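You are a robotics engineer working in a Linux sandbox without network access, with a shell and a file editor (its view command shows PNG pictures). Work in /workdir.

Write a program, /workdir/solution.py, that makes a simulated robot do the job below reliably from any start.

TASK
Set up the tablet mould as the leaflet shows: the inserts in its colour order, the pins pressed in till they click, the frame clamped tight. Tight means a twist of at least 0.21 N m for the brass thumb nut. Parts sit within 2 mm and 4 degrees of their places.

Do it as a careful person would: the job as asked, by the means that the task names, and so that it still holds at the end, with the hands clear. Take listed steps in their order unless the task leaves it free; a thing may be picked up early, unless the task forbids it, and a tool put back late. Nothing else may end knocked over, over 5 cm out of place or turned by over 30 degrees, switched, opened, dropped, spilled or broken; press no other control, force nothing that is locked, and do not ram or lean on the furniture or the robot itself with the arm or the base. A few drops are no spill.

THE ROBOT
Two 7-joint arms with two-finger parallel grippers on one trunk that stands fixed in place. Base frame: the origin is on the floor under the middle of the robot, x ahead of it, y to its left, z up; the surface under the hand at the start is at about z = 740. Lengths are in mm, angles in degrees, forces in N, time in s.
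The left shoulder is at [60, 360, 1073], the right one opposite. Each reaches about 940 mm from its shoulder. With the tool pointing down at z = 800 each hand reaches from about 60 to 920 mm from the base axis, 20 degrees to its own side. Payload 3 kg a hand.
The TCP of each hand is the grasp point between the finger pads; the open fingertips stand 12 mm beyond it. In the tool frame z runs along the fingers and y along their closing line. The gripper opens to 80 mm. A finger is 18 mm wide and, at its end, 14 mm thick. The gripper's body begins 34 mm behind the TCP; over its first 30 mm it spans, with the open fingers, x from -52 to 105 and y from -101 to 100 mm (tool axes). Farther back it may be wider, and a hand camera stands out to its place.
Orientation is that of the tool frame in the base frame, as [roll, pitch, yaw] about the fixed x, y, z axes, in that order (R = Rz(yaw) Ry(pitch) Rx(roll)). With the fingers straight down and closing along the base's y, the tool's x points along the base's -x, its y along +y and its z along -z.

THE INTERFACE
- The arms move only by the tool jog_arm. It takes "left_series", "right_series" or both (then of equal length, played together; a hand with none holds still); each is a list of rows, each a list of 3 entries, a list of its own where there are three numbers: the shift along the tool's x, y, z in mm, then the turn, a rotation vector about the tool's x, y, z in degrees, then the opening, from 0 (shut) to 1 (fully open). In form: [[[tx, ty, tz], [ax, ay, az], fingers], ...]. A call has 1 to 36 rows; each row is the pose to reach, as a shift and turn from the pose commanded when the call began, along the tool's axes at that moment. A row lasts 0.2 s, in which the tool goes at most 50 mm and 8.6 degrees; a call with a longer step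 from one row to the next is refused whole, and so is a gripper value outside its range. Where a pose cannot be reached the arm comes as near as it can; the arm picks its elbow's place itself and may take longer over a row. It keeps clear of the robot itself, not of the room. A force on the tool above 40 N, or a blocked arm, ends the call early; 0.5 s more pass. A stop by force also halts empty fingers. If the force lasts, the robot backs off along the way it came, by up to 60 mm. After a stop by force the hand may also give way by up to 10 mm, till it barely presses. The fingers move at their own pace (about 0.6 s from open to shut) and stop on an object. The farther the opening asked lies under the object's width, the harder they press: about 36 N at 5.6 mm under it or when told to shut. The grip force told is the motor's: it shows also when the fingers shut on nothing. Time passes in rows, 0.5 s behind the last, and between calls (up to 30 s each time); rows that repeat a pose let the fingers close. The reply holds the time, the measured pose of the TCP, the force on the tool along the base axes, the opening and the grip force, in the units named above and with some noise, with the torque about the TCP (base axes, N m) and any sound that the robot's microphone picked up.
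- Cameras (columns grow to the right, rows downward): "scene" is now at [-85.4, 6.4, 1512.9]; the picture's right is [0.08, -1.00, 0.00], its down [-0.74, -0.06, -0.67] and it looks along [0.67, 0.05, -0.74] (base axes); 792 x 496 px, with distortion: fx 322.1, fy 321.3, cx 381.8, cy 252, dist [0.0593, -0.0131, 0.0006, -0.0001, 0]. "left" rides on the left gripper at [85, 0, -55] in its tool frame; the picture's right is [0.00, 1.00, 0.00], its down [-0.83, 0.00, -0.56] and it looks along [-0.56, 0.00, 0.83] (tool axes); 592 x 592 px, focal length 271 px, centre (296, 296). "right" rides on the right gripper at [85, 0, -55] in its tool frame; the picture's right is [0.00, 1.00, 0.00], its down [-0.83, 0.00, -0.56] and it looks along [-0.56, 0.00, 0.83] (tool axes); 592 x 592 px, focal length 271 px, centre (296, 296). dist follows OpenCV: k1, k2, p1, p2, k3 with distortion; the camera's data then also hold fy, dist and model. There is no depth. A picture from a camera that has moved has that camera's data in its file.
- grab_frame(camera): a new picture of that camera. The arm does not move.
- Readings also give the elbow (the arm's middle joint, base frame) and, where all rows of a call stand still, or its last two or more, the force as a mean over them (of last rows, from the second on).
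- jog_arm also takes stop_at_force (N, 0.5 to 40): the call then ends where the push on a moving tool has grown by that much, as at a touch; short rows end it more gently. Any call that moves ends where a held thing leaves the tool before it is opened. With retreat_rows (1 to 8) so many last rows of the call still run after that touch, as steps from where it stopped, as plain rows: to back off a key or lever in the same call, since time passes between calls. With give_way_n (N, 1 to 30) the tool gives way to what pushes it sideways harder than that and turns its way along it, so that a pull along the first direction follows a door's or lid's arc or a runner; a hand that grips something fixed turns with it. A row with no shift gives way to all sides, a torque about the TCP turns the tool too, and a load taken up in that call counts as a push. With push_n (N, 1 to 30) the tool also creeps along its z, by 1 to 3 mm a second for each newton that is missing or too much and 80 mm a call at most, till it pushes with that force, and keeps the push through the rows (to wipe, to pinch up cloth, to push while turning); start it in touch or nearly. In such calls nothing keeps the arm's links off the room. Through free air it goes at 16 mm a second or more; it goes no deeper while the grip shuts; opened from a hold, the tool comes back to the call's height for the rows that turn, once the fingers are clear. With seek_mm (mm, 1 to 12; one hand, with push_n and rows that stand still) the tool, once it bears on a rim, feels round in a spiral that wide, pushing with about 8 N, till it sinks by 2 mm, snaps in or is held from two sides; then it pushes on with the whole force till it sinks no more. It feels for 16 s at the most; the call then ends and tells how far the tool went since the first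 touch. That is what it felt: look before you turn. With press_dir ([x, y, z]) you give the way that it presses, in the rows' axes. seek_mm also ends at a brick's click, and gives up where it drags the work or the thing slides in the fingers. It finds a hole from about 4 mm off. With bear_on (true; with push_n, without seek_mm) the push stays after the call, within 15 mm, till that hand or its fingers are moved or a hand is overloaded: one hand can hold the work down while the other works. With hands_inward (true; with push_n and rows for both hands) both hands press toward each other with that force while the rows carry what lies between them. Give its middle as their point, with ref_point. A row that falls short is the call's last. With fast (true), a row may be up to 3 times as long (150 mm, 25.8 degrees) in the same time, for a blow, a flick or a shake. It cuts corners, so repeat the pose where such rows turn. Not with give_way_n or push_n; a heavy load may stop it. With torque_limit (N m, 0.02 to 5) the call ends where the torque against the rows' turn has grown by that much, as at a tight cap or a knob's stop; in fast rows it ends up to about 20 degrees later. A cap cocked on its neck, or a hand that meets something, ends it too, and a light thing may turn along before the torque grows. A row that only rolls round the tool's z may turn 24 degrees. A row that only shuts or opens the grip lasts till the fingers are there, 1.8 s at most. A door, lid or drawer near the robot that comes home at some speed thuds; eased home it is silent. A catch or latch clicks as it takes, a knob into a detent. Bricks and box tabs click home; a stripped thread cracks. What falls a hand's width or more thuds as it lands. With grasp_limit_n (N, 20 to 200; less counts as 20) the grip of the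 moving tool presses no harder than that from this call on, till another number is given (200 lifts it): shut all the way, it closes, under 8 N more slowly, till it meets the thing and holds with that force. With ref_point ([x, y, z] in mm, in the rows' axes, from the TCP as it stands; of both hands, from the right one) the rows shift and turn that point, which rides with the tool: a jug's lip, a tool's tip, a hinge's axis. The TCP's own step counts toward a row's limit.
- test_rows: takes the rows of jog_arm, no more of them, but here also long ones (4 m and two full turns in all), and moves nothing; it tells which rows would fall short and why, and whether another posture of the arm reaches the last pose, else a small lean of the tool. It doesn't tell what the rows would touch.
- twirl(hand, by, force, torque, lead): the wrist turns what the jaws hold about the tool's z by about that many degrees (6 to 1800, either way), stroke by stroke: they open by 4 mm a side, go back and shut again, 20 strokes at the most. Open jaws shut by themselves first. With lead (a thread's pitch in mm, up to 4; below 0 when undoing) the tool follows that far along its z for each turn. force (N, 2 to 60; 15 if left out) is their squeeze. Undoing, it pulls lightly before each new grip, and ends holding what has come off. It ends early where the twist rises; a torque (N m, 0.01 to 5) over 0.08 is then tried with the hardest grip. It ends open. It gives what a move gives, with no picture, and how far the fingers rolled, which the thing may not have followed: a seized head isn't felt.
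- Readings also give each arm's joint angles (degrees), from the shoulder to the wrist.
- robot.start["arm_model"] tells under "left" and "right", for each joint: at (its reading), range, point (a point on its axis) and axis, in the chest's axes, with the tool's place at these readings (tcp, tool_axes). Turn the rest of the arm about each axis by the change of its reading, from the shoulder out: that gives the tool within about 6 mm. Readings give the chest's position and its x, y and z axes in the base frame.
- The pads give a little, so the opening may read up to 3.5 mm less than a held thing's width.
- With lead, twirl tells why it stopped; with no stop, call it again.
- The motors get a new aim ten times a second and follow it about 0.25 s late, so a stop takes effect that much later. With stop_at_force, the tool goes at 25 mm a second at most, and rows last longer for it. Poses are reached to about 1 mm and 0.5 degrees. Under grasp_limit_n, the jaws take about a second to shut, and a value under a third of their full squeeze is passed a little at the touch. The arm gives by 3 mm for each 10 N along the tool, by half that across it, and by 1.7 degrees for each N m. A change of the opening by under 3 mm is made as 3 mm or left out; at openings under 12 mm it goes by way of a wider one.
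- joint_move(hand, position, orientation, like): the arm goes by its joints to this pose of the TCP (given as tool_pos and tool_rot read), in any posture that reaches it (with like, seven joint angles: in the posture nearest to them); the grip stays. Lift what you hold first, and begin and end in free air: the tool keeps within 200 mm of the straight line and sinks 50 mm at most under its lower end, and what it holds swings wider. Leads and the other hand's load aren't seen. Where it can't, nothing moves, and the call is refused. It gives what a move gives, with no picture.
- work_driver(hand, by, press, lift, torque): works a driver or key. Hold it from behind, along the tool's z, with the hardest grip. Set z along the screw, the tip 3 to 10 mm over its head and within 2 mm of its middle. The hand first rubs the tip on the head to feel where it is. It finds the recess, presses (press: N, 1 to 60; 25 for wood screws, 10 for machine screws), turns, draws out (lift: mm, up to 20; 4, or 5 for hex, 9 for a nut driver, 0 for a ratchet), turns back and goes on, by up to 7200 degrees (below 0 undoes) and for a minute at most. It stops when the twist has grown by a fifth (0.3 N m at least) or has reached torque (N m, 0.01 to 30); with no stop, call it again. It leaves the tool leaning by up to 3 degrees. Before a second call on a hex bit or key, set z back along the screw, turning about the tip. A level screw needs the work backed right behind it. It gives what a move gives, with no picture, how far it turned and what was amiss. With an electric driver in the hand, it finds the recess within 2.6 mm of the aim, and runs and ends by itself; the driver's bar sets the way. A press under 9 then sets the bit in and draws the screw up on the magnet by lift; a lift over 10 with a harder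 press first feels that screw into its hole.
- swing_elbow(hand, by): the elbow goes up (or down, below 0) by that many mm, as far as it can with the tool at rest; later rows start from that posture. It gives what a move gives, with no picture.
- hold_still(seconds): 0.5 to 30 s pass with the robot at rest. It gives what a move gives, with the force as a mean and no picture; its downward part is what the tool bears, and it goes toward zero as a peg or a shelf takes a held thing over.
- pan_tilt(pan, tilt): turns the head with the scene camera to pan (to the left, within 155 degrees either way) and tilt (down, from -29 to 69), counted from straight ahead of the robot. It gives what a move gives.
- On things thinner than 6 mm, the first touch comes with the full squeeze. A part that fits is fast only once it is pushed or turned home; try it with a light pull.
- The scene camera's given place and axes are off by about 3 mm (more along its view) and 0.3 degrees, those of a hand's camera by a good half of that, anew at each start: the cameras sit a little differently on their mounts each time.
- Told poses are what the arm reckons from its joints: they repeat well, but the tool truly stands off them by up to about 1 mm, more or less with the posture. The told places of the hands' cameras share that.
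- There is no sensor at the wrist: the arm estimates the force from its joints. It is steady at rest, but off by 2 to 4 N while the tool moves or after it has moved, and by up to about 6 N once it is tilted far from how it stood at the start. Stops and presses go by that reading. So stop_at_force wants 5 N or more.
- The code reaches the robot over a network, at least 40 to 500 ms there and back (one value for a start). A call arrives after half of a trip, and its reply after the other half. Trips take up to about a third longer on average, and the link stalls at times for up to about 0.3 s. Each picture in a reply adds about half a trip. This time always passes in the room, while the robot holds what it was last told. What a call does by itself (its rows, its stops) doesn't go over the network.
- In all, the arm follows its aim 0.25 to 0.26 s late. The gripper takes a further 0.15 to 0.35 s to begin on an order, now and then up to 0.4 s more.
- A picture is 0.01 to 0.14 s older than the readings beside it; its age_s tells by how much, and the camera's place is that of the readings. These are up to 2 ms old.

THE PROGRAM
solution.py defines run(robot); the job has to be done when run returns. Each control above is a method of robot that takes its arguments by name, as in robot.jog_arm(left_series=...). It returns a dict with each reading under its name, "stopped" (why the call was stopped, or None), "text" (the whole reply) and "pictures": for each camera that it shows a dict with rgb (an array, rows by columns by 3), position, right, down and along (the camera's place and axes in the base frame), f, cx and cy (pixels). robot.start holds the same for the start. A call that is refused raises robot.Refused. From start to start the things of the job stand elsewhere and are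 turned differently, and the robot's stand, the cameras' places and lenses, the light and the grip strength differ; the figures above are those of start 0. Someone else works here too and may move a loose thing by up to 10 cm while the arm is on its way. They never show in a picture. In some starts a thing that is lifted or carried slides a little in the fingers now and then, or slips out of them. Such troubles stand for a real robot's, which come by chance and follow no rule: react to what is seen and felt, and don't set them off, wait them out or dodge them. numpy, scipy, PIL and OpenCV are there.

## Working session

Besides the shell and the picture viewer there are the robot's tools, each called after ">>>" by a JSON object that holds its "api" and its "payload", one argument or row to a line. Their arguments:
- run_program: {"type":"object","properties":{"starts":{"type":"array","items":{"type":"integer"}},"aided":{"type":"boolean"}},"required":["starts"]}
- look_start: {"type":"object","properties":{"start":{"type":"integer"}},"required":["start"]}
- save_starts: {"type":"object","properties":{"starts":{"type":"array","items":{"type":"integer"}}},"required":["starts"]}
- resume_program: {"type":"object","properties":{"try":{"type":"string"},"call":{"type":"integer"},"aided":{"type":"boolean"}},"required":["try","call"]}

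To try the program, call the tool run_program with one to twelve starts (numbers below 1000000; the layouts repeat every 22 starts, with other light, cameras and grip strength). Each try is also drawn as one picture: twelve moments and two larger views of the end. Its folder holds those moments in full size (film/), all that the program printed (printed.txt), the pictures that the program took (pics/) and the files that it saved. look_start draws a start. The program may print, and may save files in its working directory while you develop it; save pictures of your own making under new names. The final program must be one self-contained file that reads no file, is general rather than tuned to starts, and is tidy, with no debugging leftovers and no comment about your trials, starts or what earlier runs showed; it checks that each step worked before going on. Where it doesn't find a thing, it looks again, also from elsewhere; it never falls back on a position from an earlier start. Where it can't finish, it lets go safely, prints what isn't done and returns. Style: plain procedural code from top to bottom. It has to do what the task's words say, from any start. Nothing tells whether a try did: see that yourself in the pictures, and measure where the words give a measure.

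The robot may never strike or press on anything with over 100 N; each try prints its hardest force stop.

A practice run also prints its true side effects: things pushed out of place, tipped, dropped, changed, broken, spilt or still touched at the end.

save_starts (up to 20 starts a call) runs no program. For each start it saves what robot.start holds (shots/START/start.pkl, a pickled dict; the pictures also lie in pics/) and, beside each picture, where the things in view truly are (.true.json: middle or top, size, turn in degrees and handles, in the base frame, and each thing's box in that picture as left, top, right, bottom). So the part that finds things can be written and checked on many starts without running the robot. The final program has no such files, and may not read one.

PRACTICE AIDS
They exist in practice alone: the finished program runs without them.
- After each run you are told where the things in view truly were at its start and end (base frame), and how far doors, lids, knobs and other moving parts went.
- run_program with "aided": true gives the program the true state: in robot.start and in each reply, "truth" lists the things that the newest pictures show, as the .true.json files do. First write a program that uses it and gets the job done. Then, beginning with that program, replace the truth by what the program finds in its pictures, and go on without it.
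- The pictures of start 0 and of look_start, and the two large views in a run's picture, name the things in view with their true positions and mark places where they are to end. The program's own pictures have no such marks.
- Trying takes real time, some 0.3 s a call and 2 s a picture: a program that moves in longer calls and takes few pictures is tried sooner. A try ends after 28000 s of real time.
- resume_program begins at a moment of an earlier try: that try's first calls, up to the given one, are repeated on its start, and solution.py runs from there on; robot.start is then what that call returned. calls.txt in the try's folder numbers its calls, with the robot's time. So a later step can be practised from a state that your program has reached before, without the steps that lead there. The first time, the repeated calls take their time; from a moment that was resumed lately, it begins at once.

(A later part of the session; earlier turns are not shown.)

View /workdir/m0.png

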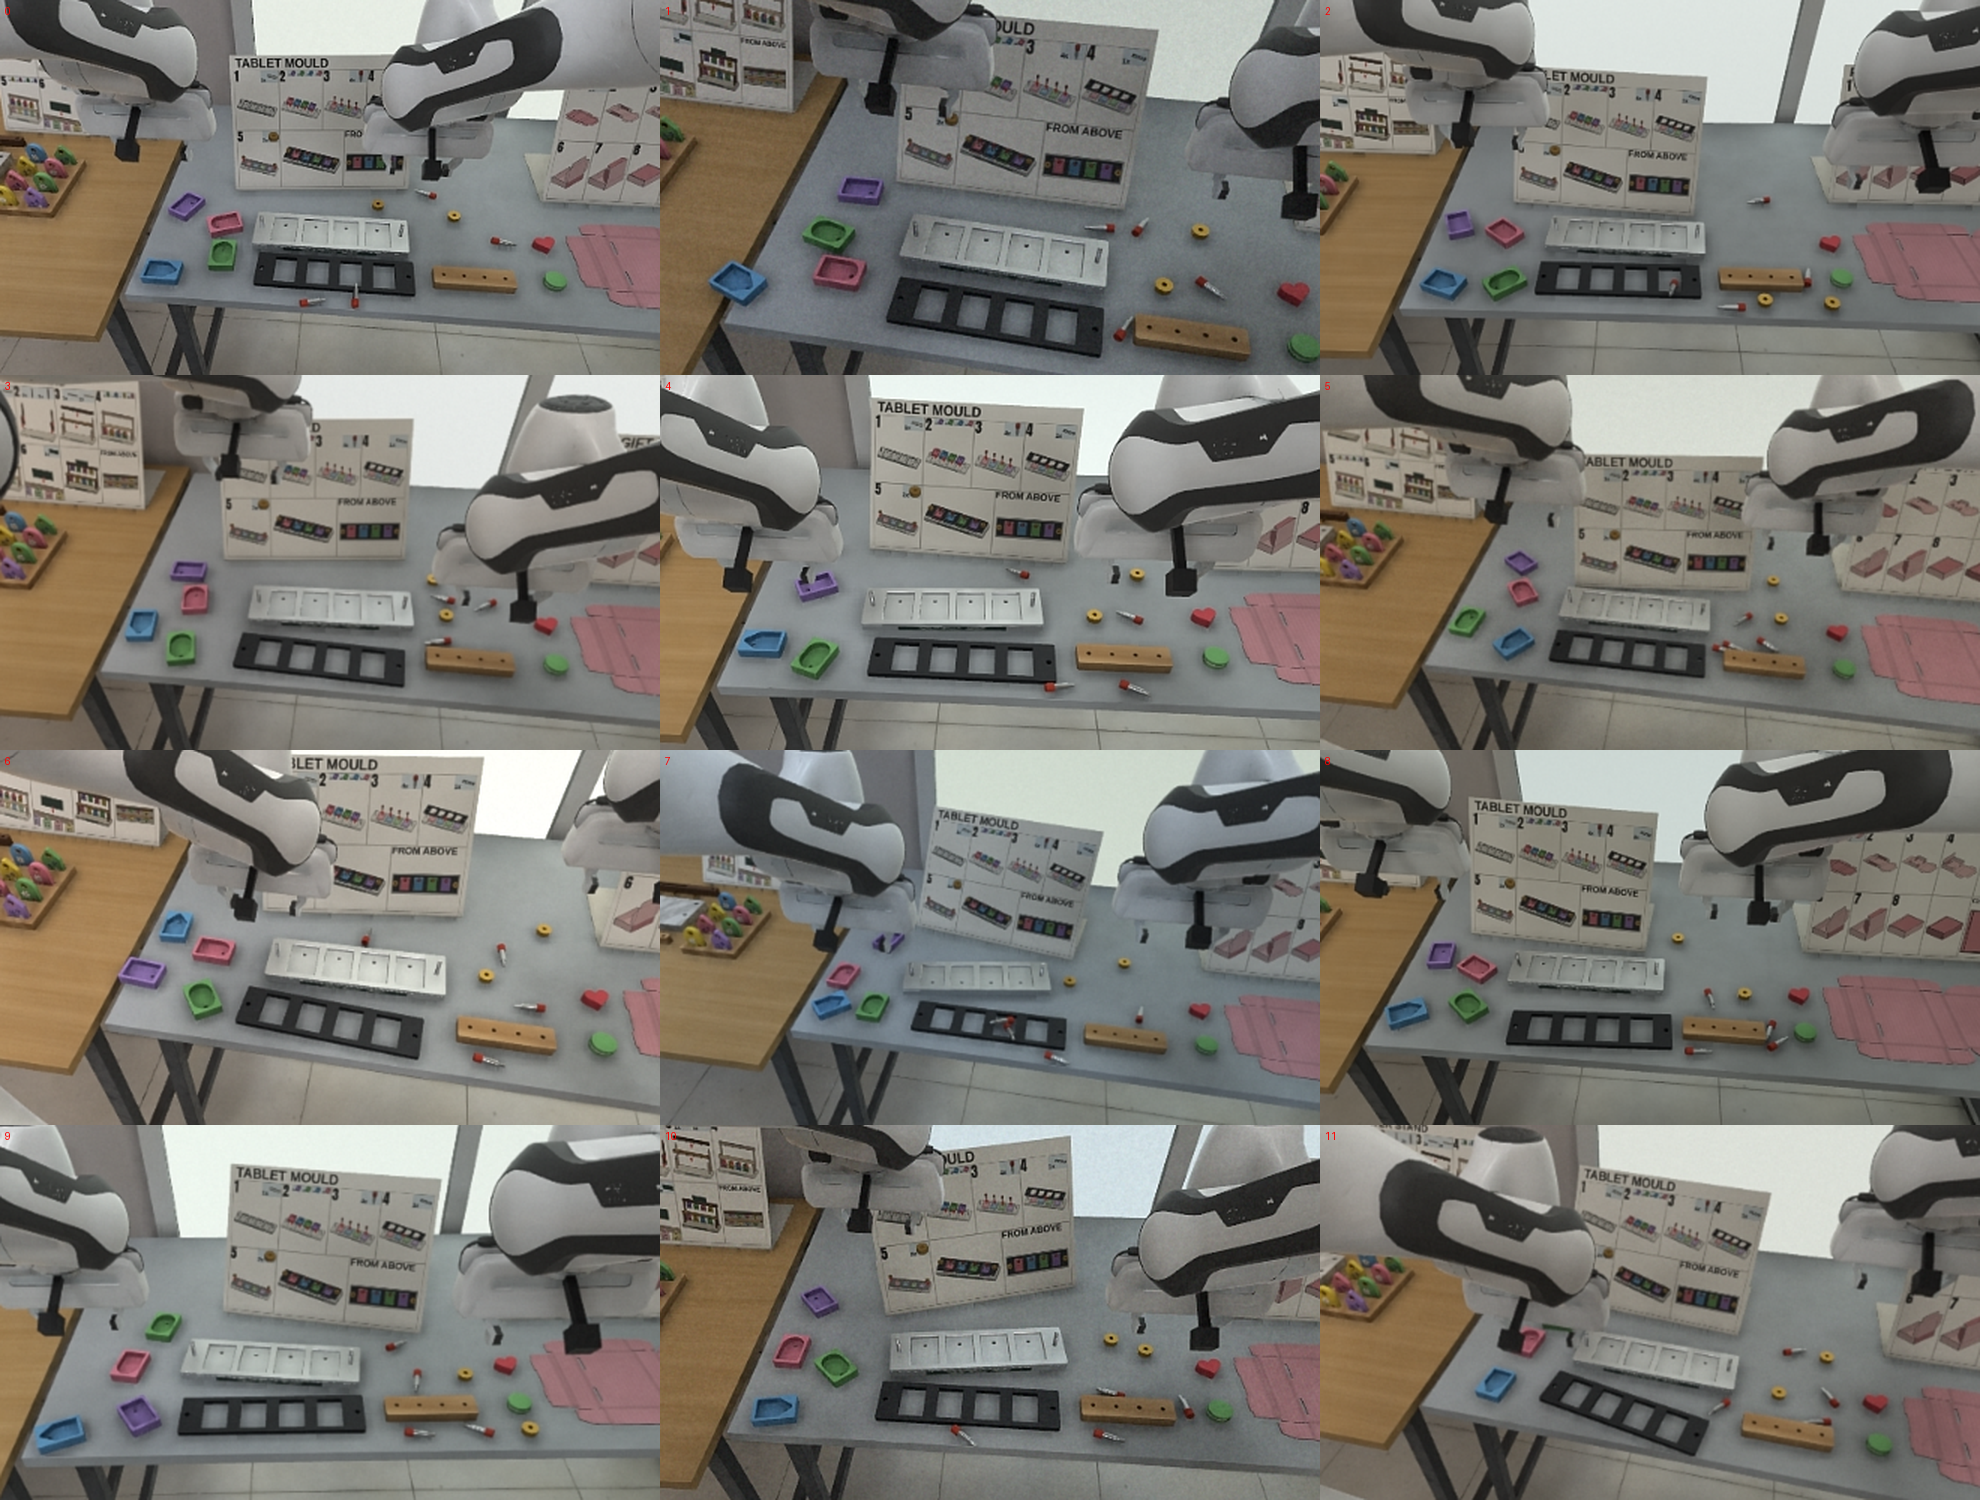

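View /workdir/m1.png

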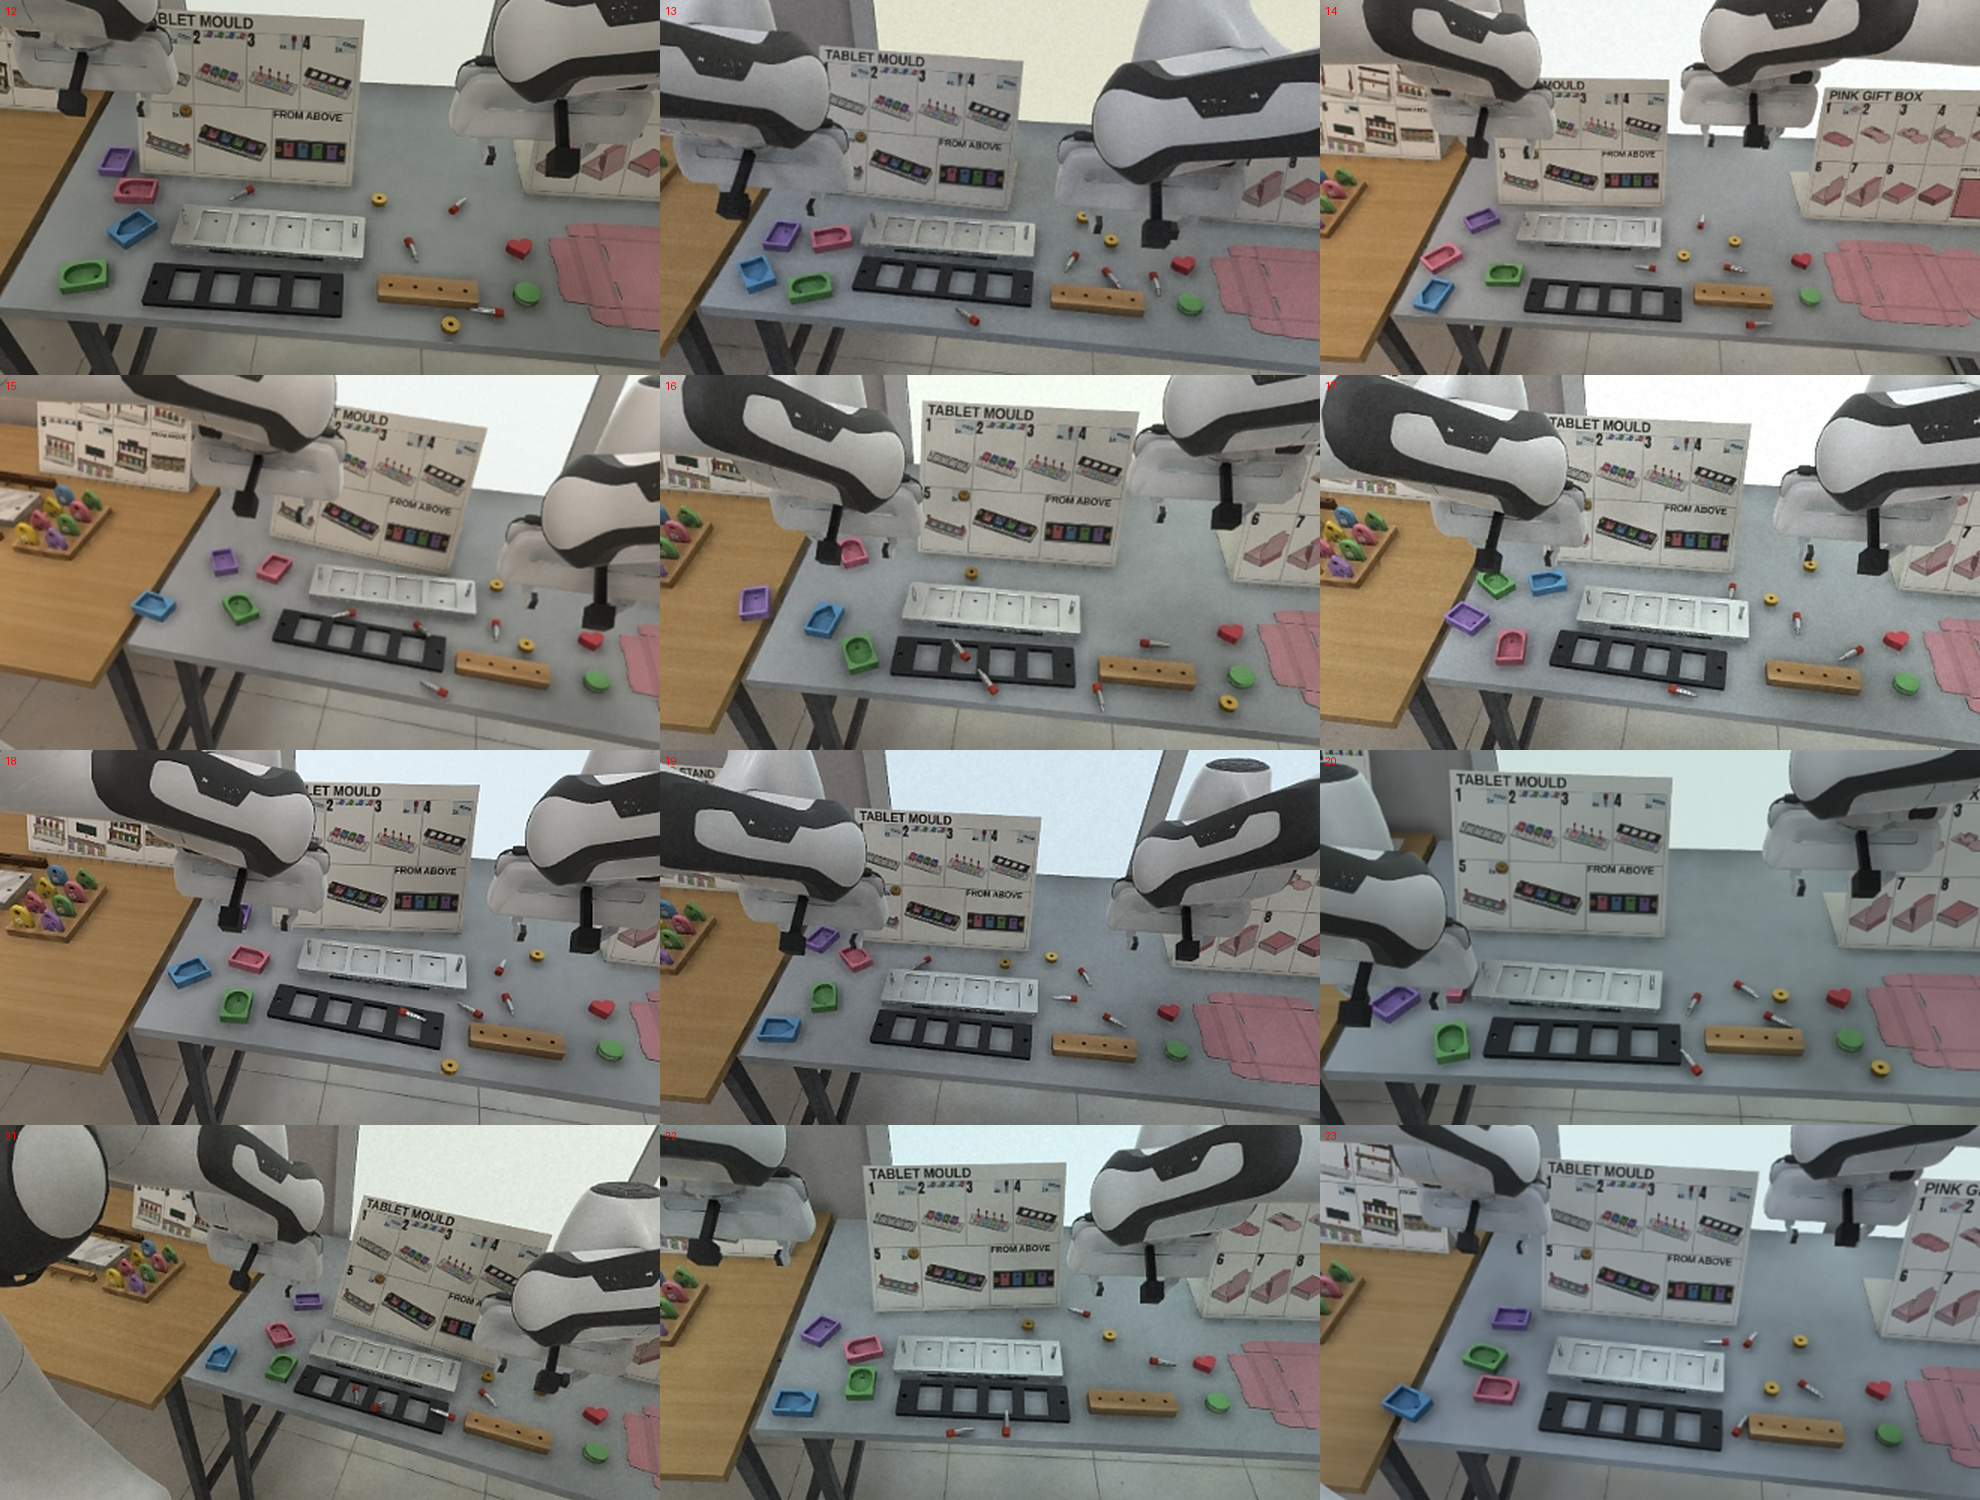

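```bash
cd /workdir; grep -v '??' all.txt | grep -v wax | awk '/^---/{printf "\n%s %s: ",$1,$2; next}{printf "%s; ", $0}' | sed 's/  */ /g; s/aluminium moul/CAR/g; s/arched mould i/arch/g; s/brass thumb nu/nut/g; s/clamp frame/FR/g; s/core pin/pin/g; s/oblong mould i/obl/g; s/oval mould ins/oval/g; s/pointed mould/pnt/g; s/pin block/blk/g; s/ 0 ;/;/g; s/ 749 |/ |/g' | head -23
```

```text
--- 0: CAR 674 8 767 | -90; arch 687 247 | 22; nut 755 -269 748 | 48; nut 780 -98 748 | 117; FR 565 -5 745 | -90; pin 488 34 746 | 17 84 ; pin 509 -49 751 | -161 98 ; pin 685 -368 746 | -90 84 ; pin 836 -213 746 | 60 84 ; obl 740 347 | -116; oval 593 233 | -86; blk 570 -285 750 | -90; pnt 536 347 | 179; tablet mould l 929 45 873 | -84; 
--- 1: CAR 589 56 767 | -91; arch 499 313 | 178; nut 560 -201 748 | 19; nut 693 -266 748 | -74; FR 462 54 745 | -91; pin 473 -142 746 | -90 84 ; pin 572 -276 746 | -126 84 ; pin 677 -98 746 | 92 84 ; pin 695 -171 746 | -91 84 ; obl 693 334 | -178; oval 577 357 | 165; blk 470 -235 750 | -90; pnt 451 464 | 159; 
--- 2: CAR 789 35 767 | -92; arch 794 300 | 140; nut 611 -360 748 | -36; nut 614 -236 748 | 163; FR 665 45 745 | -90; pin 599 -172 746 | 152 84 ; pin 635 -61 754 | 44 106 ; pin 685 -332 746 | 73 84 ; pin 930 -269 746 | 96 84 ; obl 818 405 | 112; oval 644 270 | 38; blk 670 -235 750 | -90; pnt 638 389 | 159; 
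--- 3: CAR 686 37 767 | -88; arch 682 326 | -79; nut 688 -202 748 | -139; nut 798 -183 748 | -154; FR 550 48 745 | -92; pin 618 -181 746 | 163 84 ; pin 730 -286 746 | -173 84 ; pin 745 -199 746 | 68 84 ; pin 807 -370 746 | 144 84 ; obl 771 363 | 2; oval 545 320 | 104; blk 570 -235 750 | -90; pnt 596 415 | 97; 
--- 4: CAR 730 71 767 | -87; arch 901 367 | 32; nut 723 -196 748 | 45; nut 850 -294 748 | -28; FR 605 45 745 | -90; pin 553 -123 746 | -162 84 ; pin 554 -247 746 | -112 84 ; pin 731 -262 746 | 55 84 ; pin 851 -53 746 | 58 84 ; obl 784 346 | 28; oval 594 304 | 70; blk 620 -235 750 | -90; pnt 624 406 | 0; 
--- 5: CAR 690 95 767 | -90; arch 716 368 | -55; nut 708 -231 748 | -58; nut 837 -224 748 | 117; FR 565 95 745 | -90; pin 601 -108 746 | -160 84 ; pin 612 -129 746 | -42 84 ; pin 627 -200 746 | -123 84 ; pin 696 -147 746 | 135 84 ; obl 823 403 | 142; oval 603 462 | -99; blk 570 -185 750 | -90; pnt 555 341 | 51; 
--- 6: CAR 633 36 767 | -89; arch 632 315 | 178; nut 655 -208 748 | 138; nut 803 -326 748 | -159; FR 501 67 745 | -94; pin 463 -208 746 | -161 84 ; pin 596 -283 746 | 153 84 ; pin 720 -243 746 | -175 84 ; pin 733 22 746 | -73 84 ; obl 550 431 | 175; oval 508 302 | 125; blk 520 -235 750 | -90; pnt 685 409 | -86; 
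--- 7: CAR 805 145 767 | 100; arch 761 455 | -98; nut 830 -70 748 | 93; nut 921 -197 748 | 29; FR 665 95 745 | -90; pin 593 -53 746 | -168 84 ; pin 643 48 752 | -74 102 ; pin 674 69 751 | -14 98 ; pin 752 -223 746 | -12 84 ; obl 915 390 | 73; oval 670 355 | 87; blk 670 -185 750 | -90; pnt 660 447 | -138; 
--- 8: CAR 712 156 767 | -90; arch 703 401 | 150; nut 676 -184 748 | 99; nut 847 -41 748 | 43; FR 553 129 745 | -87; pin 516 -86 746 | -148 84 ; pin 552 -242 746 | 14 84 ; pin 579 -227 746 | -136 84 ; pin 658 -113 746 | -165 84 ; obl 740 494 | -82; oval 591 388 | 138; blk 570 -135 750 | -90; pnt 559 504 | -149; 
--- 9: CAR 799 48 767 | -96; arch 797 319 | 79; nut 617 -395 748 | -140; nut 757 -316 748 | 51; FR 665 45 745 | -90; pin 614 -209 746 | -95 84 ; pin 622 -310 746 | 123 84 ; pin 746 -224 746 | -128 84 ; pin 854 -201 746 | -38 84 ; obl 664 280 | -56; oval 919 275 | -103; blk 670 -235 750 | -90; pnt 624 405 | 23; 
--- 10: CAR 647 37 767 | -83; arch 623 397 | -92; nut 670 -288 748 | 164; nut 695 -225 748 | -104; FR 515 45 745 | -90; pin 445 47 746 | 170 84 ; pin 463 -200 746 | -167 84 ; pin 541 -340 746 | 10 84 ; pin 561 -212 746 | 129 84 ; obl 772 380 | -49; oval 585 302 | 135; blk 520 -235 750 | -90; pnt 477 386 | -169; tablet mould l 896 60 873 | -73; 
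--- 11: CAR 700 136 767 | -91; arch 695 420 | -97; nut 665 -118 748 | -152; nut 792 -211 748 | 92; FR 554 173 745 | 79; pin 604 -8 746 | -157 84 ; pin 610 -189 746 | 102 84 ; pin 682 -215 746 | 92 84 ; pin 803 -149 746 | -64 84 ; obl 810 497 | -24; oval 783 373 | -178; blk 570 -135 750 | -90; pnt 559 436 | 82; 
--- 12: CAR 625 139 767 | -90; arch 713 409 | 3; nut 455 -168 748 | -116; nut 732 -55 748 | -86; FR 499 164 745 | -89; pin 492 -228 746 | 21 84 ; pin 612 -114 746 | -85 84 ; pin 729 209 746 | -168 84 ; pin 737 -203 746 | -98 84 ; obl 795 472 | -90; oval 498 435 | -162; blk 520 -135 750 | -90; pnt 615 387 | 53; tablet mould l 867 209 873 | -90; 
--- 13: CAR 809 148 767 | -90; arch 774 378 | -156; nut 834 -168 748 | 160; nut 902 -117 748 | -97; FR 689 141 745 | -90; pin 608 89 746 | 116 84 ; pin 728 -244 746 | 124 84 ; pin 732 -166 746 | -84 84 ; pin 766 -91 746 | 158 84 ; obl 771 476 | -92; oval 638 377 | 22; blk 670 -135 750 | -90; pnt 661 485 | 126; 
--- 14: CAR 692 136 767 | -90; arch 582 458 | -132; nut 626 -85 748 | 40; nut 681 -205 748 | -7; FR 494 83 745 | -90; pin 453 -233 746 | -80 84 ; pin 589 3 746 | 146 84 ; pin 600 -201 746 | -163 84 ; pin 752 -133 746 | -76 84 ; obl 712 405 | -141; oval 543 306 | -177; blk 520 -185 750 | -90; pnt 477 438 | 78; tablet mould l 887 175 873 | -87; 
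--- 15: CAR 788 33 767 | 93; arch 803 292 | 76; nut 690 -230 748 | -1; nut 852 -178 748 | 27; FR 639 78 745 | -91; pin 552 -70 746 | 128 84 ; pin 684 -39 754 | 17 106 ; pin 698 120 746 | 21 84 ; pin 720 -177 746 | -114 84 ; obl 799 407 | -61; oval 666 325 | -48; blk 620 -185 750 | -90; pnt 630 498 | 167; 
--- 16: CAR 640 45 767 | -90; arch 775 358 | -61; nut 471 -362 748 | -26; nut 738 95 748 | 46; FR 515 49 745 | -88; pin 460 -155 746 | -105 84 ; pin 466 38 753 | -138 103 ; pin 533 94 751 | 77 97 ; pin 592 -260 746 | -24 84 ; obl 604 506 | -71; oval 504 274 | -62; blk 520 -235 750 | -90; pnt 576 360 | -97; 
--- 17: CAR 640 45 767 | -90; arch 512 323 | -80; nut 709 -170 748 | 14; nut 826 -257 748 | 124; FR 522 80 745 | -92; pin 457 -8 746 | -161 84 ; pin 588 -311 746 | -170 84 ; pin 653 -219 746 | -116 84 ; pin 721 -90 746 | 171 84 ; obl 573 432 | 156; oval 682 406 | -38; blk 520 -235 750 | -90; pnt 698 298 | -157; 
--- 18: CAR 778 19 767 | -89; arch 745 292 | 169; nut 536 -120 748 | 168; nut 866 -294 748 | 10; FR 632 55 745 | -94; pin 642 -51 755 | -81 86 ; pin 687 -158 746 | 54 84 ; pin 713 -231 746 | -102 84 ; pin 824 -223 746 | -83 84 ; obl 885 357 | 94; oval 610 281 | -85; blk 620 -235 750 | -90; pnt 684 402 | 43; 
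--- 19: CAR 640 95 767 | -90; arch 728 355 | 132; nut 746 2 748 | 102; nut 778 -105 748 | 116; FR 526 100 745 | -91; pin 597 -236 746 | -118 84 ; pin 653 -134 746 | 88 84 ; pin 724 -182 746 | -93 84 ; pin 728 198 746 | 71 84 ; obl 784 454 | -110; oval 595 389 | 106; blk 520 -185 750 | -90; pnt 494 451 | -176; 
--- 20: CAR 736 137 767 | -93; arch 730 350 | -91; nut 570 -379 748 | 2; nut 731 -244 748 | 72; FR 610 98 745 | -90; pin 568 -78 750 | -165 96 ; pin 674 -235 746 | 178 84 ; pin 704 -88 746 | -138 84 ; pin 748 -187 746 | -130 84 ; obl 680 440 | -123; oval 593 317 | 108; blk 620 -185 750 | -90; pnt 835 401 | 24; 
--- 21: CAR 735 146 767 | -90; arch 735 408 | -46; nut 767 -83 748 | 23; nut 768 -194 748 | 106; FR 615 145 745 | -90; pin 596 119 752 | 23 68 ; pin 607 174 746 | 99 84 ; pin 617 -9 755 | 173 90 ; pin 704 -93 746 | 166 84 ; obl 886 393 | 26; oval 628 358 | 89; blk 620 -135 750 | -90; pnt 607 504 | -83; 
```

>>> {"api": "look_start", "payload": {
  "start": 7
}}

```text
time_s: 0.0
left_tool_pos: [527.1, 298.2, 1040.0]
left_tool_rot: [-180.0, 0.0, 180.0]
left_contact_force: [0.0, 0.0, 0.0]
left_ft_torque: [0.0, 0.0, 0.0]
left_gripper_width: 80.0
left_finger_force: 0.0
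left_joint angles: [2.3, -11.0, 5.1, 135.9, 1.2, 55.1, 6.6]
left_elbow: [80.0, 352.0, 1398.9]
right_tool_pos: [592.1, -188.8, 1060.2]
right_tool_rot: [-180.0, 0.0, -180.0]
right_contact_force: [0.0, 0.0, 0.0]
right_ft_torque: [0.0, 0.0, 0.0]
right_gripper_width: 80.0
right_finger_force: 0.0
right_joint angles: [13.2, 2.5, 4.7, 117.1, -0.2, 60.4, 18.0]
right_elbow: [152.1, -330.8, 1385.1]
chest position: [0.0, 0.0, 1073.1]
chest axes: [[1.0, -0.0002, 0.0], [0.0002, 1.0, 0.0], [0.0, 0.0, 1.0]]
head pan, tilt: [10.5, 43.9]
pictures: runs/003_start7/pics/000_scene.png, runs/003_start7/pics/000_right.png, runs/003_start7/pics/000_left.png
```

View /workdir/runs/003_start7/pics/000_left.png

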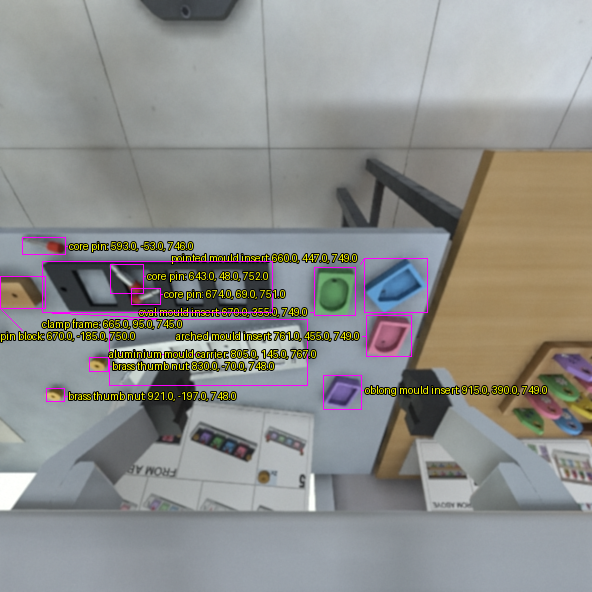

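```bash
cd /workdir; python3 -c "
from PIL import Image
im=Image.open('shots/0/pics/000_right.png').crop((270,340,592,530)).rotate(180).resize((1288,760),Image.LANCZOS)
im2=Image.open('shots/12/pics/000_left.png').rotate(180).resize((1184,1184),Image.LANCZOS)
im.save('a.png');im2.save('b.png')
"
```

```text
(no output)
```

View /workdir/a.png

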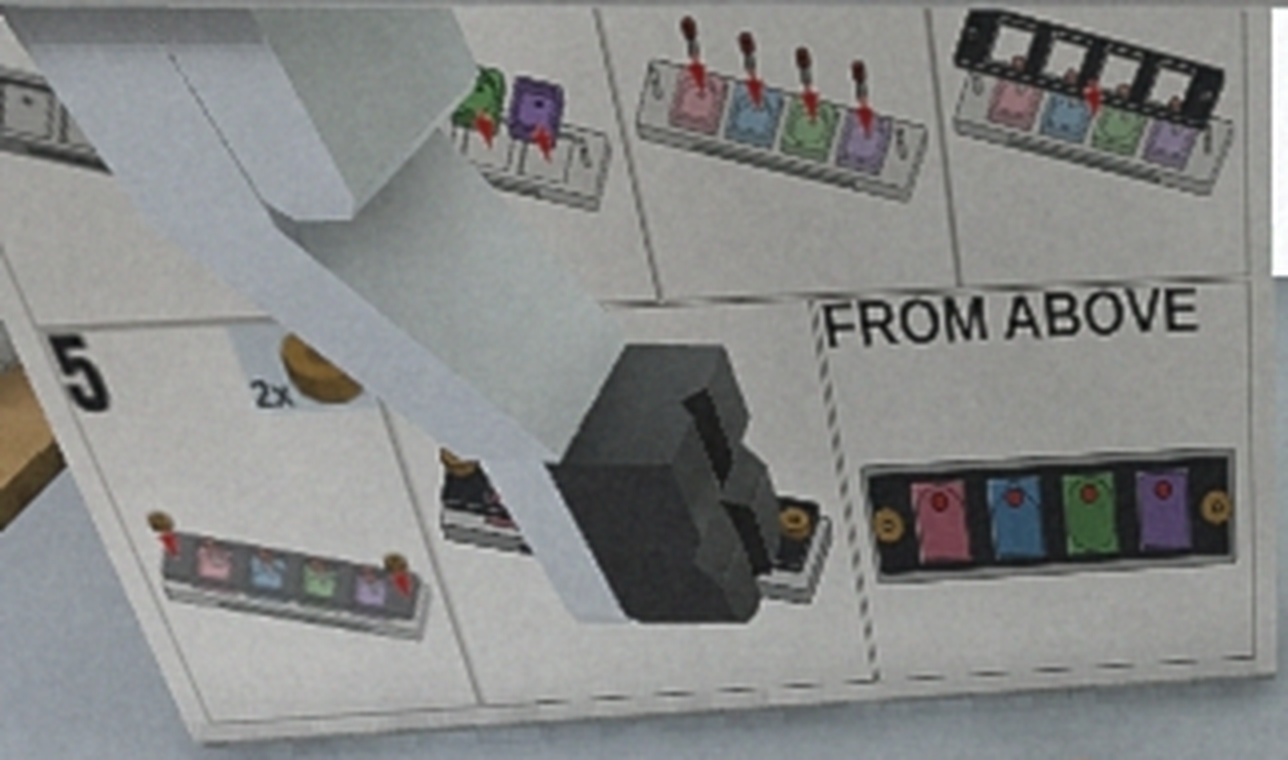

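```bash
mkdir -p /workdir/dev; cd /workdir/dev; cat > lib0.py <<'EOF'
import numpy as np, cv2, time, pickle
from scipy.spatial.transform import Rotation as Rot
np.set_printoptions(precision=2, suppress=True, linewidth=160)
S = {}
def upd(r):
    if 'left_tool_pos' in r: S['r'] = r
    return r
def pose(h):
    r = S['r']
    return np.array(r[h+'_tool_pos'], float), Rot.from_euler('xyz', r[h+'_tool_rot'], degrees=True).as_matrix()
def Rz(a): return Rot.from_euler('z', a, degrees=True).as_matrix()
def Ry(a): return Rot.from_euler('y', a, degrees=True).as_matrix()
def Rx(a): return Rot.from_euler('x', a, degrees=True).as_matrix()
DOWN = np.diag([-1., 1, -1])
def down(yaw=0, tilt=0):
    return Rz(yaw) @ DOWN @ Ry(tilt)
def rows_to(h, p, R, g, step=40, astep=7.5):
    p0, R0 = pose(h)
    d = R0.T @ (np.array(p, float) - p0)
    w = Rot.from_matrix(R0.T @ R).as_rotvec(degrees=True)
    n = int(max(1, np.ceil(np.linalg.norm(d)/step), np.ceil(np.linalg.norm(w)/astep)))
    return [[(d*k/n).tolist(), (w*k/n).tolist(), g] for k in range(1, n+1)]
def move(h, p, R=None, g=None, step=40, hold=1, **kw):
    if R is None: R = pose(h)[1]
    if g is None: g = S.get('g'+h, 1.0)
    S['g'+h] = g
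    rows = rows_to(h, p, R, g, step)
    rows = rows + [rows[-1]]*hold
    r = upd(S['robot'].jog_arm(**{h+'_series': rows[:36]}, **kw))
    if len(rows) > 36 and not r['stopped']: return move(h, p, R, g, step, hold, **kw)
    p1, R1 = pose(h)
    print('move', h, np.array(p), '->', p1 - p, 'rot', np.round(np.linalg.norm(Rot.from_matrix(R1.T@R).as_rotvec(degrees=True)),2), 'F', r[h+'_contact_force'], 'w', r[h+'_gripper_width'], 'stop', r['stopped'], 't', r['time_s'], list(r.get('pictures', {})))
    return r
def pic(c):
    r = S['robot'].grab_frame(camera=c)
    return r['pictures'][c]
def init(robot):
    S['robot'] = robot; S['r'] = robot.start
def things(name, r=None):
    return [t for t in (r or S['robot'].start)['truth'] if name in t['name']]
EOF
cat > e1.py <<'EOF'
def run(robot):
    init(robot)
    print(robot.start['truth'])
    t=time.time()
    r = move('left', [560, 420, 1000], down())
    print(r['text']); print(time.time()-t)
    # leaflet
    move('right', [700, 45, 930], down(0, -35))
    r=robot.grab_frame(camera='right'); print(r['text'], r.keys())
    move('right', [700, 8, 900], down(0, 34))
    pic('right')
    move('right', [700, -90, 850], down(0, 0))
    pic('right')
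    move('right', [600, -100, 830], down(0, 0))
    pic('right')
    move('right', [520, 0, 800], down(0, 0))
    pic('right')
    move('right', [700, -368, 830], down(0, 0))
    move('right', [685, -368, 775], down(0, 0))
    pic('right')
    move('right', [700, -300, 830], down(0, 0))
    move('right', [755, -269, 785], down(0, 0))
    pic('right')
    move('right', [600, -150, 950], down(0, 0))
    move('left', [650, 260, 830], down(0, 0))
    pic('left')
    move('left', [600, 150, 1000], down(0, 0))
    move('left', [600, 100, 1000], down(-90, -45))
    pic('left'); pic('scene')
    move('right', [600, -150, 950], down(90, 0))
    pic('left'); pic('scene')
EOF
cat lib0.py e1.py > ../solution.py
```

```text
(no output)
```

>>> {"api": "run_program", "payload": {
  "starts": [0],
  "aided": true
}}

```text
start 0: the program ran to its end; ended at 33 s after 27 calls; force stops 0; side effects: none; picture: runs/004_start0/film.png
truly, at the start (base frame, mm): aluminium mould carrier middle [674.0, 8.0, 767.0], turned -90.0 degrees; arched mould insert middle [687.0, 247.0, 749.0], turned 22.0 degrees; pointed mould insert middle [536.0, 347.0, 749.0], turned 179.0 degrees; oval mould insert middle [593.0, 233.0, 749.0], turned -86.0 degrees; oblong mould insert middle [740.0, 347.0, 749.0], turned -116.0 degrees; clamp frame middle [565.0, -5.0, 745.0], turned -90.0 degrees; core pin middle [488.0, 34.0, 746.0], turned 17.0 degrees; core pin middle [836.0, -213.0, 746.0], turned 60.0 degrees; core pin middle [685.0, -368.0, 746.0], turned -90.0 degrees; core pin middle [509.0, -49.0, 751.0], turned -161.0 degrees; brass thumb nut middle [755.0, -269.0, 748.0], turned 48.0 degrees; brass thumb nut middle [780.0, -98.0, 748.0], turned 117.0 degrees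; pin block middle [570.0, -285.0, 750.0], turned -90.0 degrees; wax macaron middle [580.0, -445.0, 750.0], turned -90.0 degrees; tablet mould leaflet middle [929.0, 45.0, 873.0], turned -84.0 degrees; wax heart middle [681.0, -450.0, 749.0], turned -78.0 degrees
truly, at the end (base frame, mm): aluminium mould carrier middle [674.0, 8.0, 767.0], turned -90.0 degrees; arched mould insert middle [687.0, 247.0, 749.0], turned 22.0 degrees; pointed mould insert middle [536.0, 347.0, 749.0], turned 179.0 degrees; oval mould insert middle [593.0, 233.0, 749.0], turned -86.0 degrees; oblong mould insert middle [740.0, 347.0, 749.0], turned -116.0 degrees; clamp frame middle [565.0, -5.0, 745.0], turned -90.0 degrees; core pin middle [488.0, 34.0, 746.0], turned 17.0 degrees; core pin middle [836.0, -213.0, 746.0], turned 60.0 degrees; core pin middle [685.0, -368.0, 746.0], turned -90.0 degrees; core pin middle [509.0, -49.0, 751.0], turned -161.0 degrees; brass thumb nut middle [755.0, -269.0, 748.0], turned 48.0 degrees; brass thumb nut middle [780.0, -98.0, 748.0], turned 117.0 degrees; pin block middle [570.0, -285.0, 750.0], turned -90.0 degrees; wax macaron middle [580.0, -445.0, 750.0], turned -90.0 degrees; wax heart middle [681.0, -450.0, 749.0], turned -78.0 degrees; tablet mould leaflet middle [929.0, 45.0, 873.0], turned -84.0 degrees
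truly, parts that move: pink gift box inner wall turns from 90 (shut) to 0 (open) degrees: 0 at the start, 0 to 0 on the way, 0 at the end
 749.0], 'size': [43.0, 36.0, 18.0], 'yaw': -78.0, 'tilt': 0, 'foot_top_z': [740.0, 758.0]}]
move left [ 560  420 1000] -> [-0.4 -0.2  0.1] rot 0.1 F [0.7, -0.3, 1.6] w 80.0 stop None t 1.6 []
time_s: 1.6
left_tool_pos: [559.6, 419.8, 1000.1]
left_tool_rot: [-179.9, 0.0, -180.0]
left_contact_force: [0.7, -0.3, 1.6]
left_ft_torque: [-0.05, 0.06, -0.05]
left_gripper_width: 80.0
left_finger_force: 0.0
left_joint angles: [-2.6, -2.5, -4.3, 132.8, -0.2, 49.7, -6.7]
left_elbow: [128.0, 369.1, 1391.9]
right_tool_pos: [602.3, -135.9, 995.2]
right_tool_rot: [-180.0, 0.0, 179.9]
right_contact_force: [0.7, -0.6, 0.6]
right_ft_torque: [0.03, 0.1, -0.05]
right_gripper_width: 80.0
right_finger_force: 0.1
right_joint angles: [18.7, 11.2, 3.9, 115.8, -1.0, 53.0, 23.2]
right_elbow: [193.0, -309.0, 1367.2]
left joints allow a turn about the tool's z of: [200.0, -120.0]
chest position: [-0.1, 0.1, 1073.0]
chest axes: [[1.0, 0.0001, 0.0], [-0.0001, 1.0, 0.0], [0.0, 0.0, 1.0]]
head pan, tilt: [4.6, 48.0]
0.9660601615905762
move right [700  45 930] -> [-0.3  0.1  0.1] rot 0.19 F [1.6, -1.8, 0.7] w 80.0 stop None t 3.7 []
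taken dict_keys(['stopped', 'text', 'taken', 'truth', 'pictures'])
move right [700   8 900] -> [-1.7  7.3  6. ] rot 14.1 F [0.1, -1.4, -1.6] w 80.0 stop None t 6.3 []
move right [700 -90 850] -> [-0.2 -1.5  0.6] rot 0.14 F [-1.1, -1.5, 0.0] w 80.0 stop None t 8.4 []
move right [ 600 -100  830] -> [ 0.4  0.4 -0.6] rot 0.14 F [0.8, -1.2, 0.5] w 80.0 stop None t 9.9 []
move right [520   0 800] -> [-0.2 -0.1  0.7] rot 0.14 F [0.0, -2.1, -1.0] w 80.0 stop None t 11.7 []
move right [ 700 -368  830] -> [-0.3 -0.7 -0.4] rot 0.1 F [0.4, -2.0, -0.3] w 80.0 stop None t 14.9 []
move right [ 685 -368  775] -> [-0.8  1.  -0.3] rot 0.5 F [-0.3, -0.8, 1.1] w 80.0 stop None t 16.1 []
move right [ 700 -300  830] -> [-0.2 -0.5 -0.1] rot 0.14 F [-0.3, -1.0, 0.8] w 80.0 stop None t 17.6 []
move right [ 755 -269  785] -> [ 0.   0.2 -0.5] rot 0.14 F [-0.4, -2.4, -1.3] w 80.0 stop None t 18.7 []
move right [ 600 -150  950] -> [-0.4  0.1  0.6] rot 0.22 F [1.2, -1.2, 0.4] w 80.0 stop None t 21.0 []
move left [650 260 830] -> [-0.3 -0.3  0.2] rot 0.0 F [1.0, 0.1, 0.6] w 80.0 stop None t 23.3 []
move left [ 600  150 1000] -> [0.3 0.7 0.3] rot 0.1 F [0.4, 0.0, 0.9] w 80.0 stop None t 25.4 []
move left [ 600  100 1000] -> [-0.1  0.   0.1] rot 0.3 F [2.0, 0.9, 0.7] w 80.0 stop None t 28.9 []
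move right [ 600 -150  950] -> [0.1 0.2 0.2] rot 0.17 F [0.7, -2.7, -1.0] w 80.0 stop None t 32.3 []
```

```bash
cd /workdir; ls runs/004_start0 runs/004_start0/*/; cat runs/004_start0/calls.txt | cut -c1-200 | head -10
```

```text
runs/004_start0:
calls.txt
film
film.png
pics
printed.txt
solution.py

runs/004_start0/film/:
00_0s.png
01_6s.png
02_6s.png
03_12s.png
04_18s.png
05_23s.png
06_23s.png
07_29s.png
08_29s.png
09_32s.png
10_32s.png
11_33s.png

runs/004_start0/pics/:
000_left.json
000_left.png
000_right.json
000_right.png
000_scene.json
000_scene.png
003_right.json
003_right.png
006_right.json
006_right.png
008_right.json
008_right.png
010_right.json
010_right.png
013_right.json
013_right.png
016_right.json
016_right.png
020_right.json
020_right.png
024_left.json
024_left.png
028_left.json
028_left.png
029_scene.json
029_scene.png
031_left.json
031_left.png
032_scene.json
032_scene.png
1 1.6 s jog_arm
2 3.7 s jog_arm
3 3.8 s grab_frame
4 6.3 s jog_arm
5 6.3 s grab_frame
6 8.4 s jog_arm
7 8.5 s grab_frame
8 9.9 s jog_arm
9 10.0 s grab_frame
10 11.7 s jog_arm
```

View /workdir/runs/004_start0/film.png

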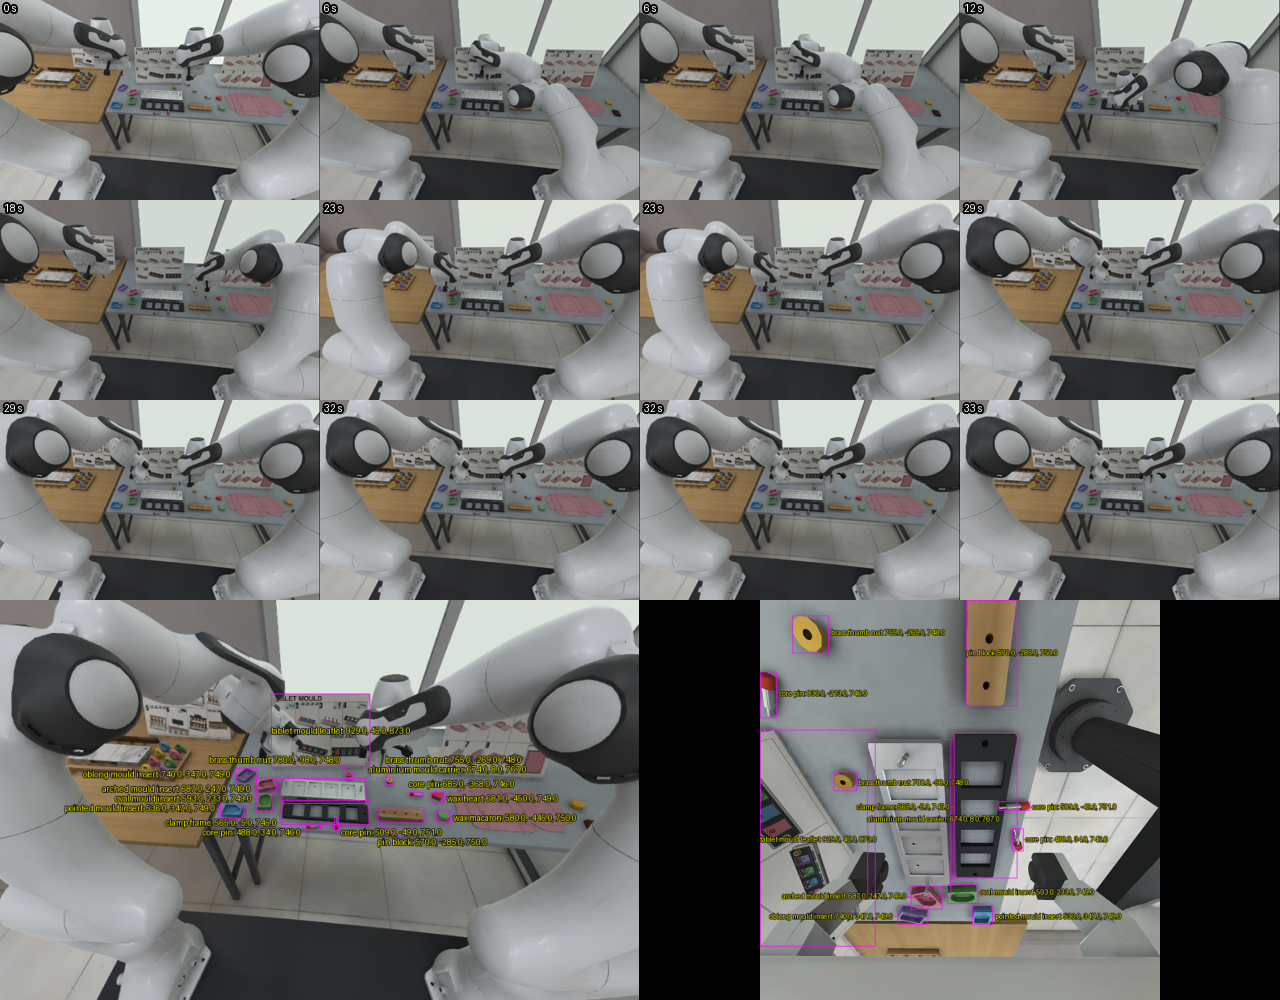

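```bash
cd /workdir; cat > dev/mont.py <<'EOF'
import sys
from PIL import Image, ImageDraw
def mont(files, out, cols=3, scale=1.0, rot=0, crop=None):
    ims=[]
    for f in files:
        im=Image.open(f).convert('RGB')
        if crop: im=im.crop(crop)
        if rot: im=im.rotate(rot)
        if scale!=1: im=im.resize((int(im.width*scale),int(im.height*scale)),Image.LANCZOS)
        ImageDraw.Draw(im).text((3,3),f.split('/')[-1],fill=(255,0,0))
        ims.append(im)
    w=max(i.width for i in ims);h=max(i.height for i in ims)
    W=Image.new('RGB',(w*min(cols,len(ims)),h*((len(ims)+cols-1)//cols)))
    for k,i in enumerate(ims): W.paste(i,((k%cols)*w,(k//cols)*h))
    W.save(out)
if __name__=='__main__':
    import argparse
    a=argparse.ArgumentParser();a.add_argument('f',nargs='+');a.add_argument('-o',default='/workdir/a.png');a.add_argument('-c',type=int,default=3);a.add_argument('-s',type=float,default=1);a.add_argument('-r',type=int,default=0);a.add_argument('--crop')
    a=a.parse_args();mont(a.f,a.o,a.c,a.s,a.r,tuple(map(int,a.crop.split(','))) if a.crop else None)
EOF
P=runs/004_start0/pics; python3 dev/mont.py $P/003_right.png $P/006_right.png $P/008_right.png $P/010_right.png $P/013_right.png $P/016_right.png $P/020_right.png $P/024_left.png $P/031_left.png -r 180
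```

```text
(no output)
```

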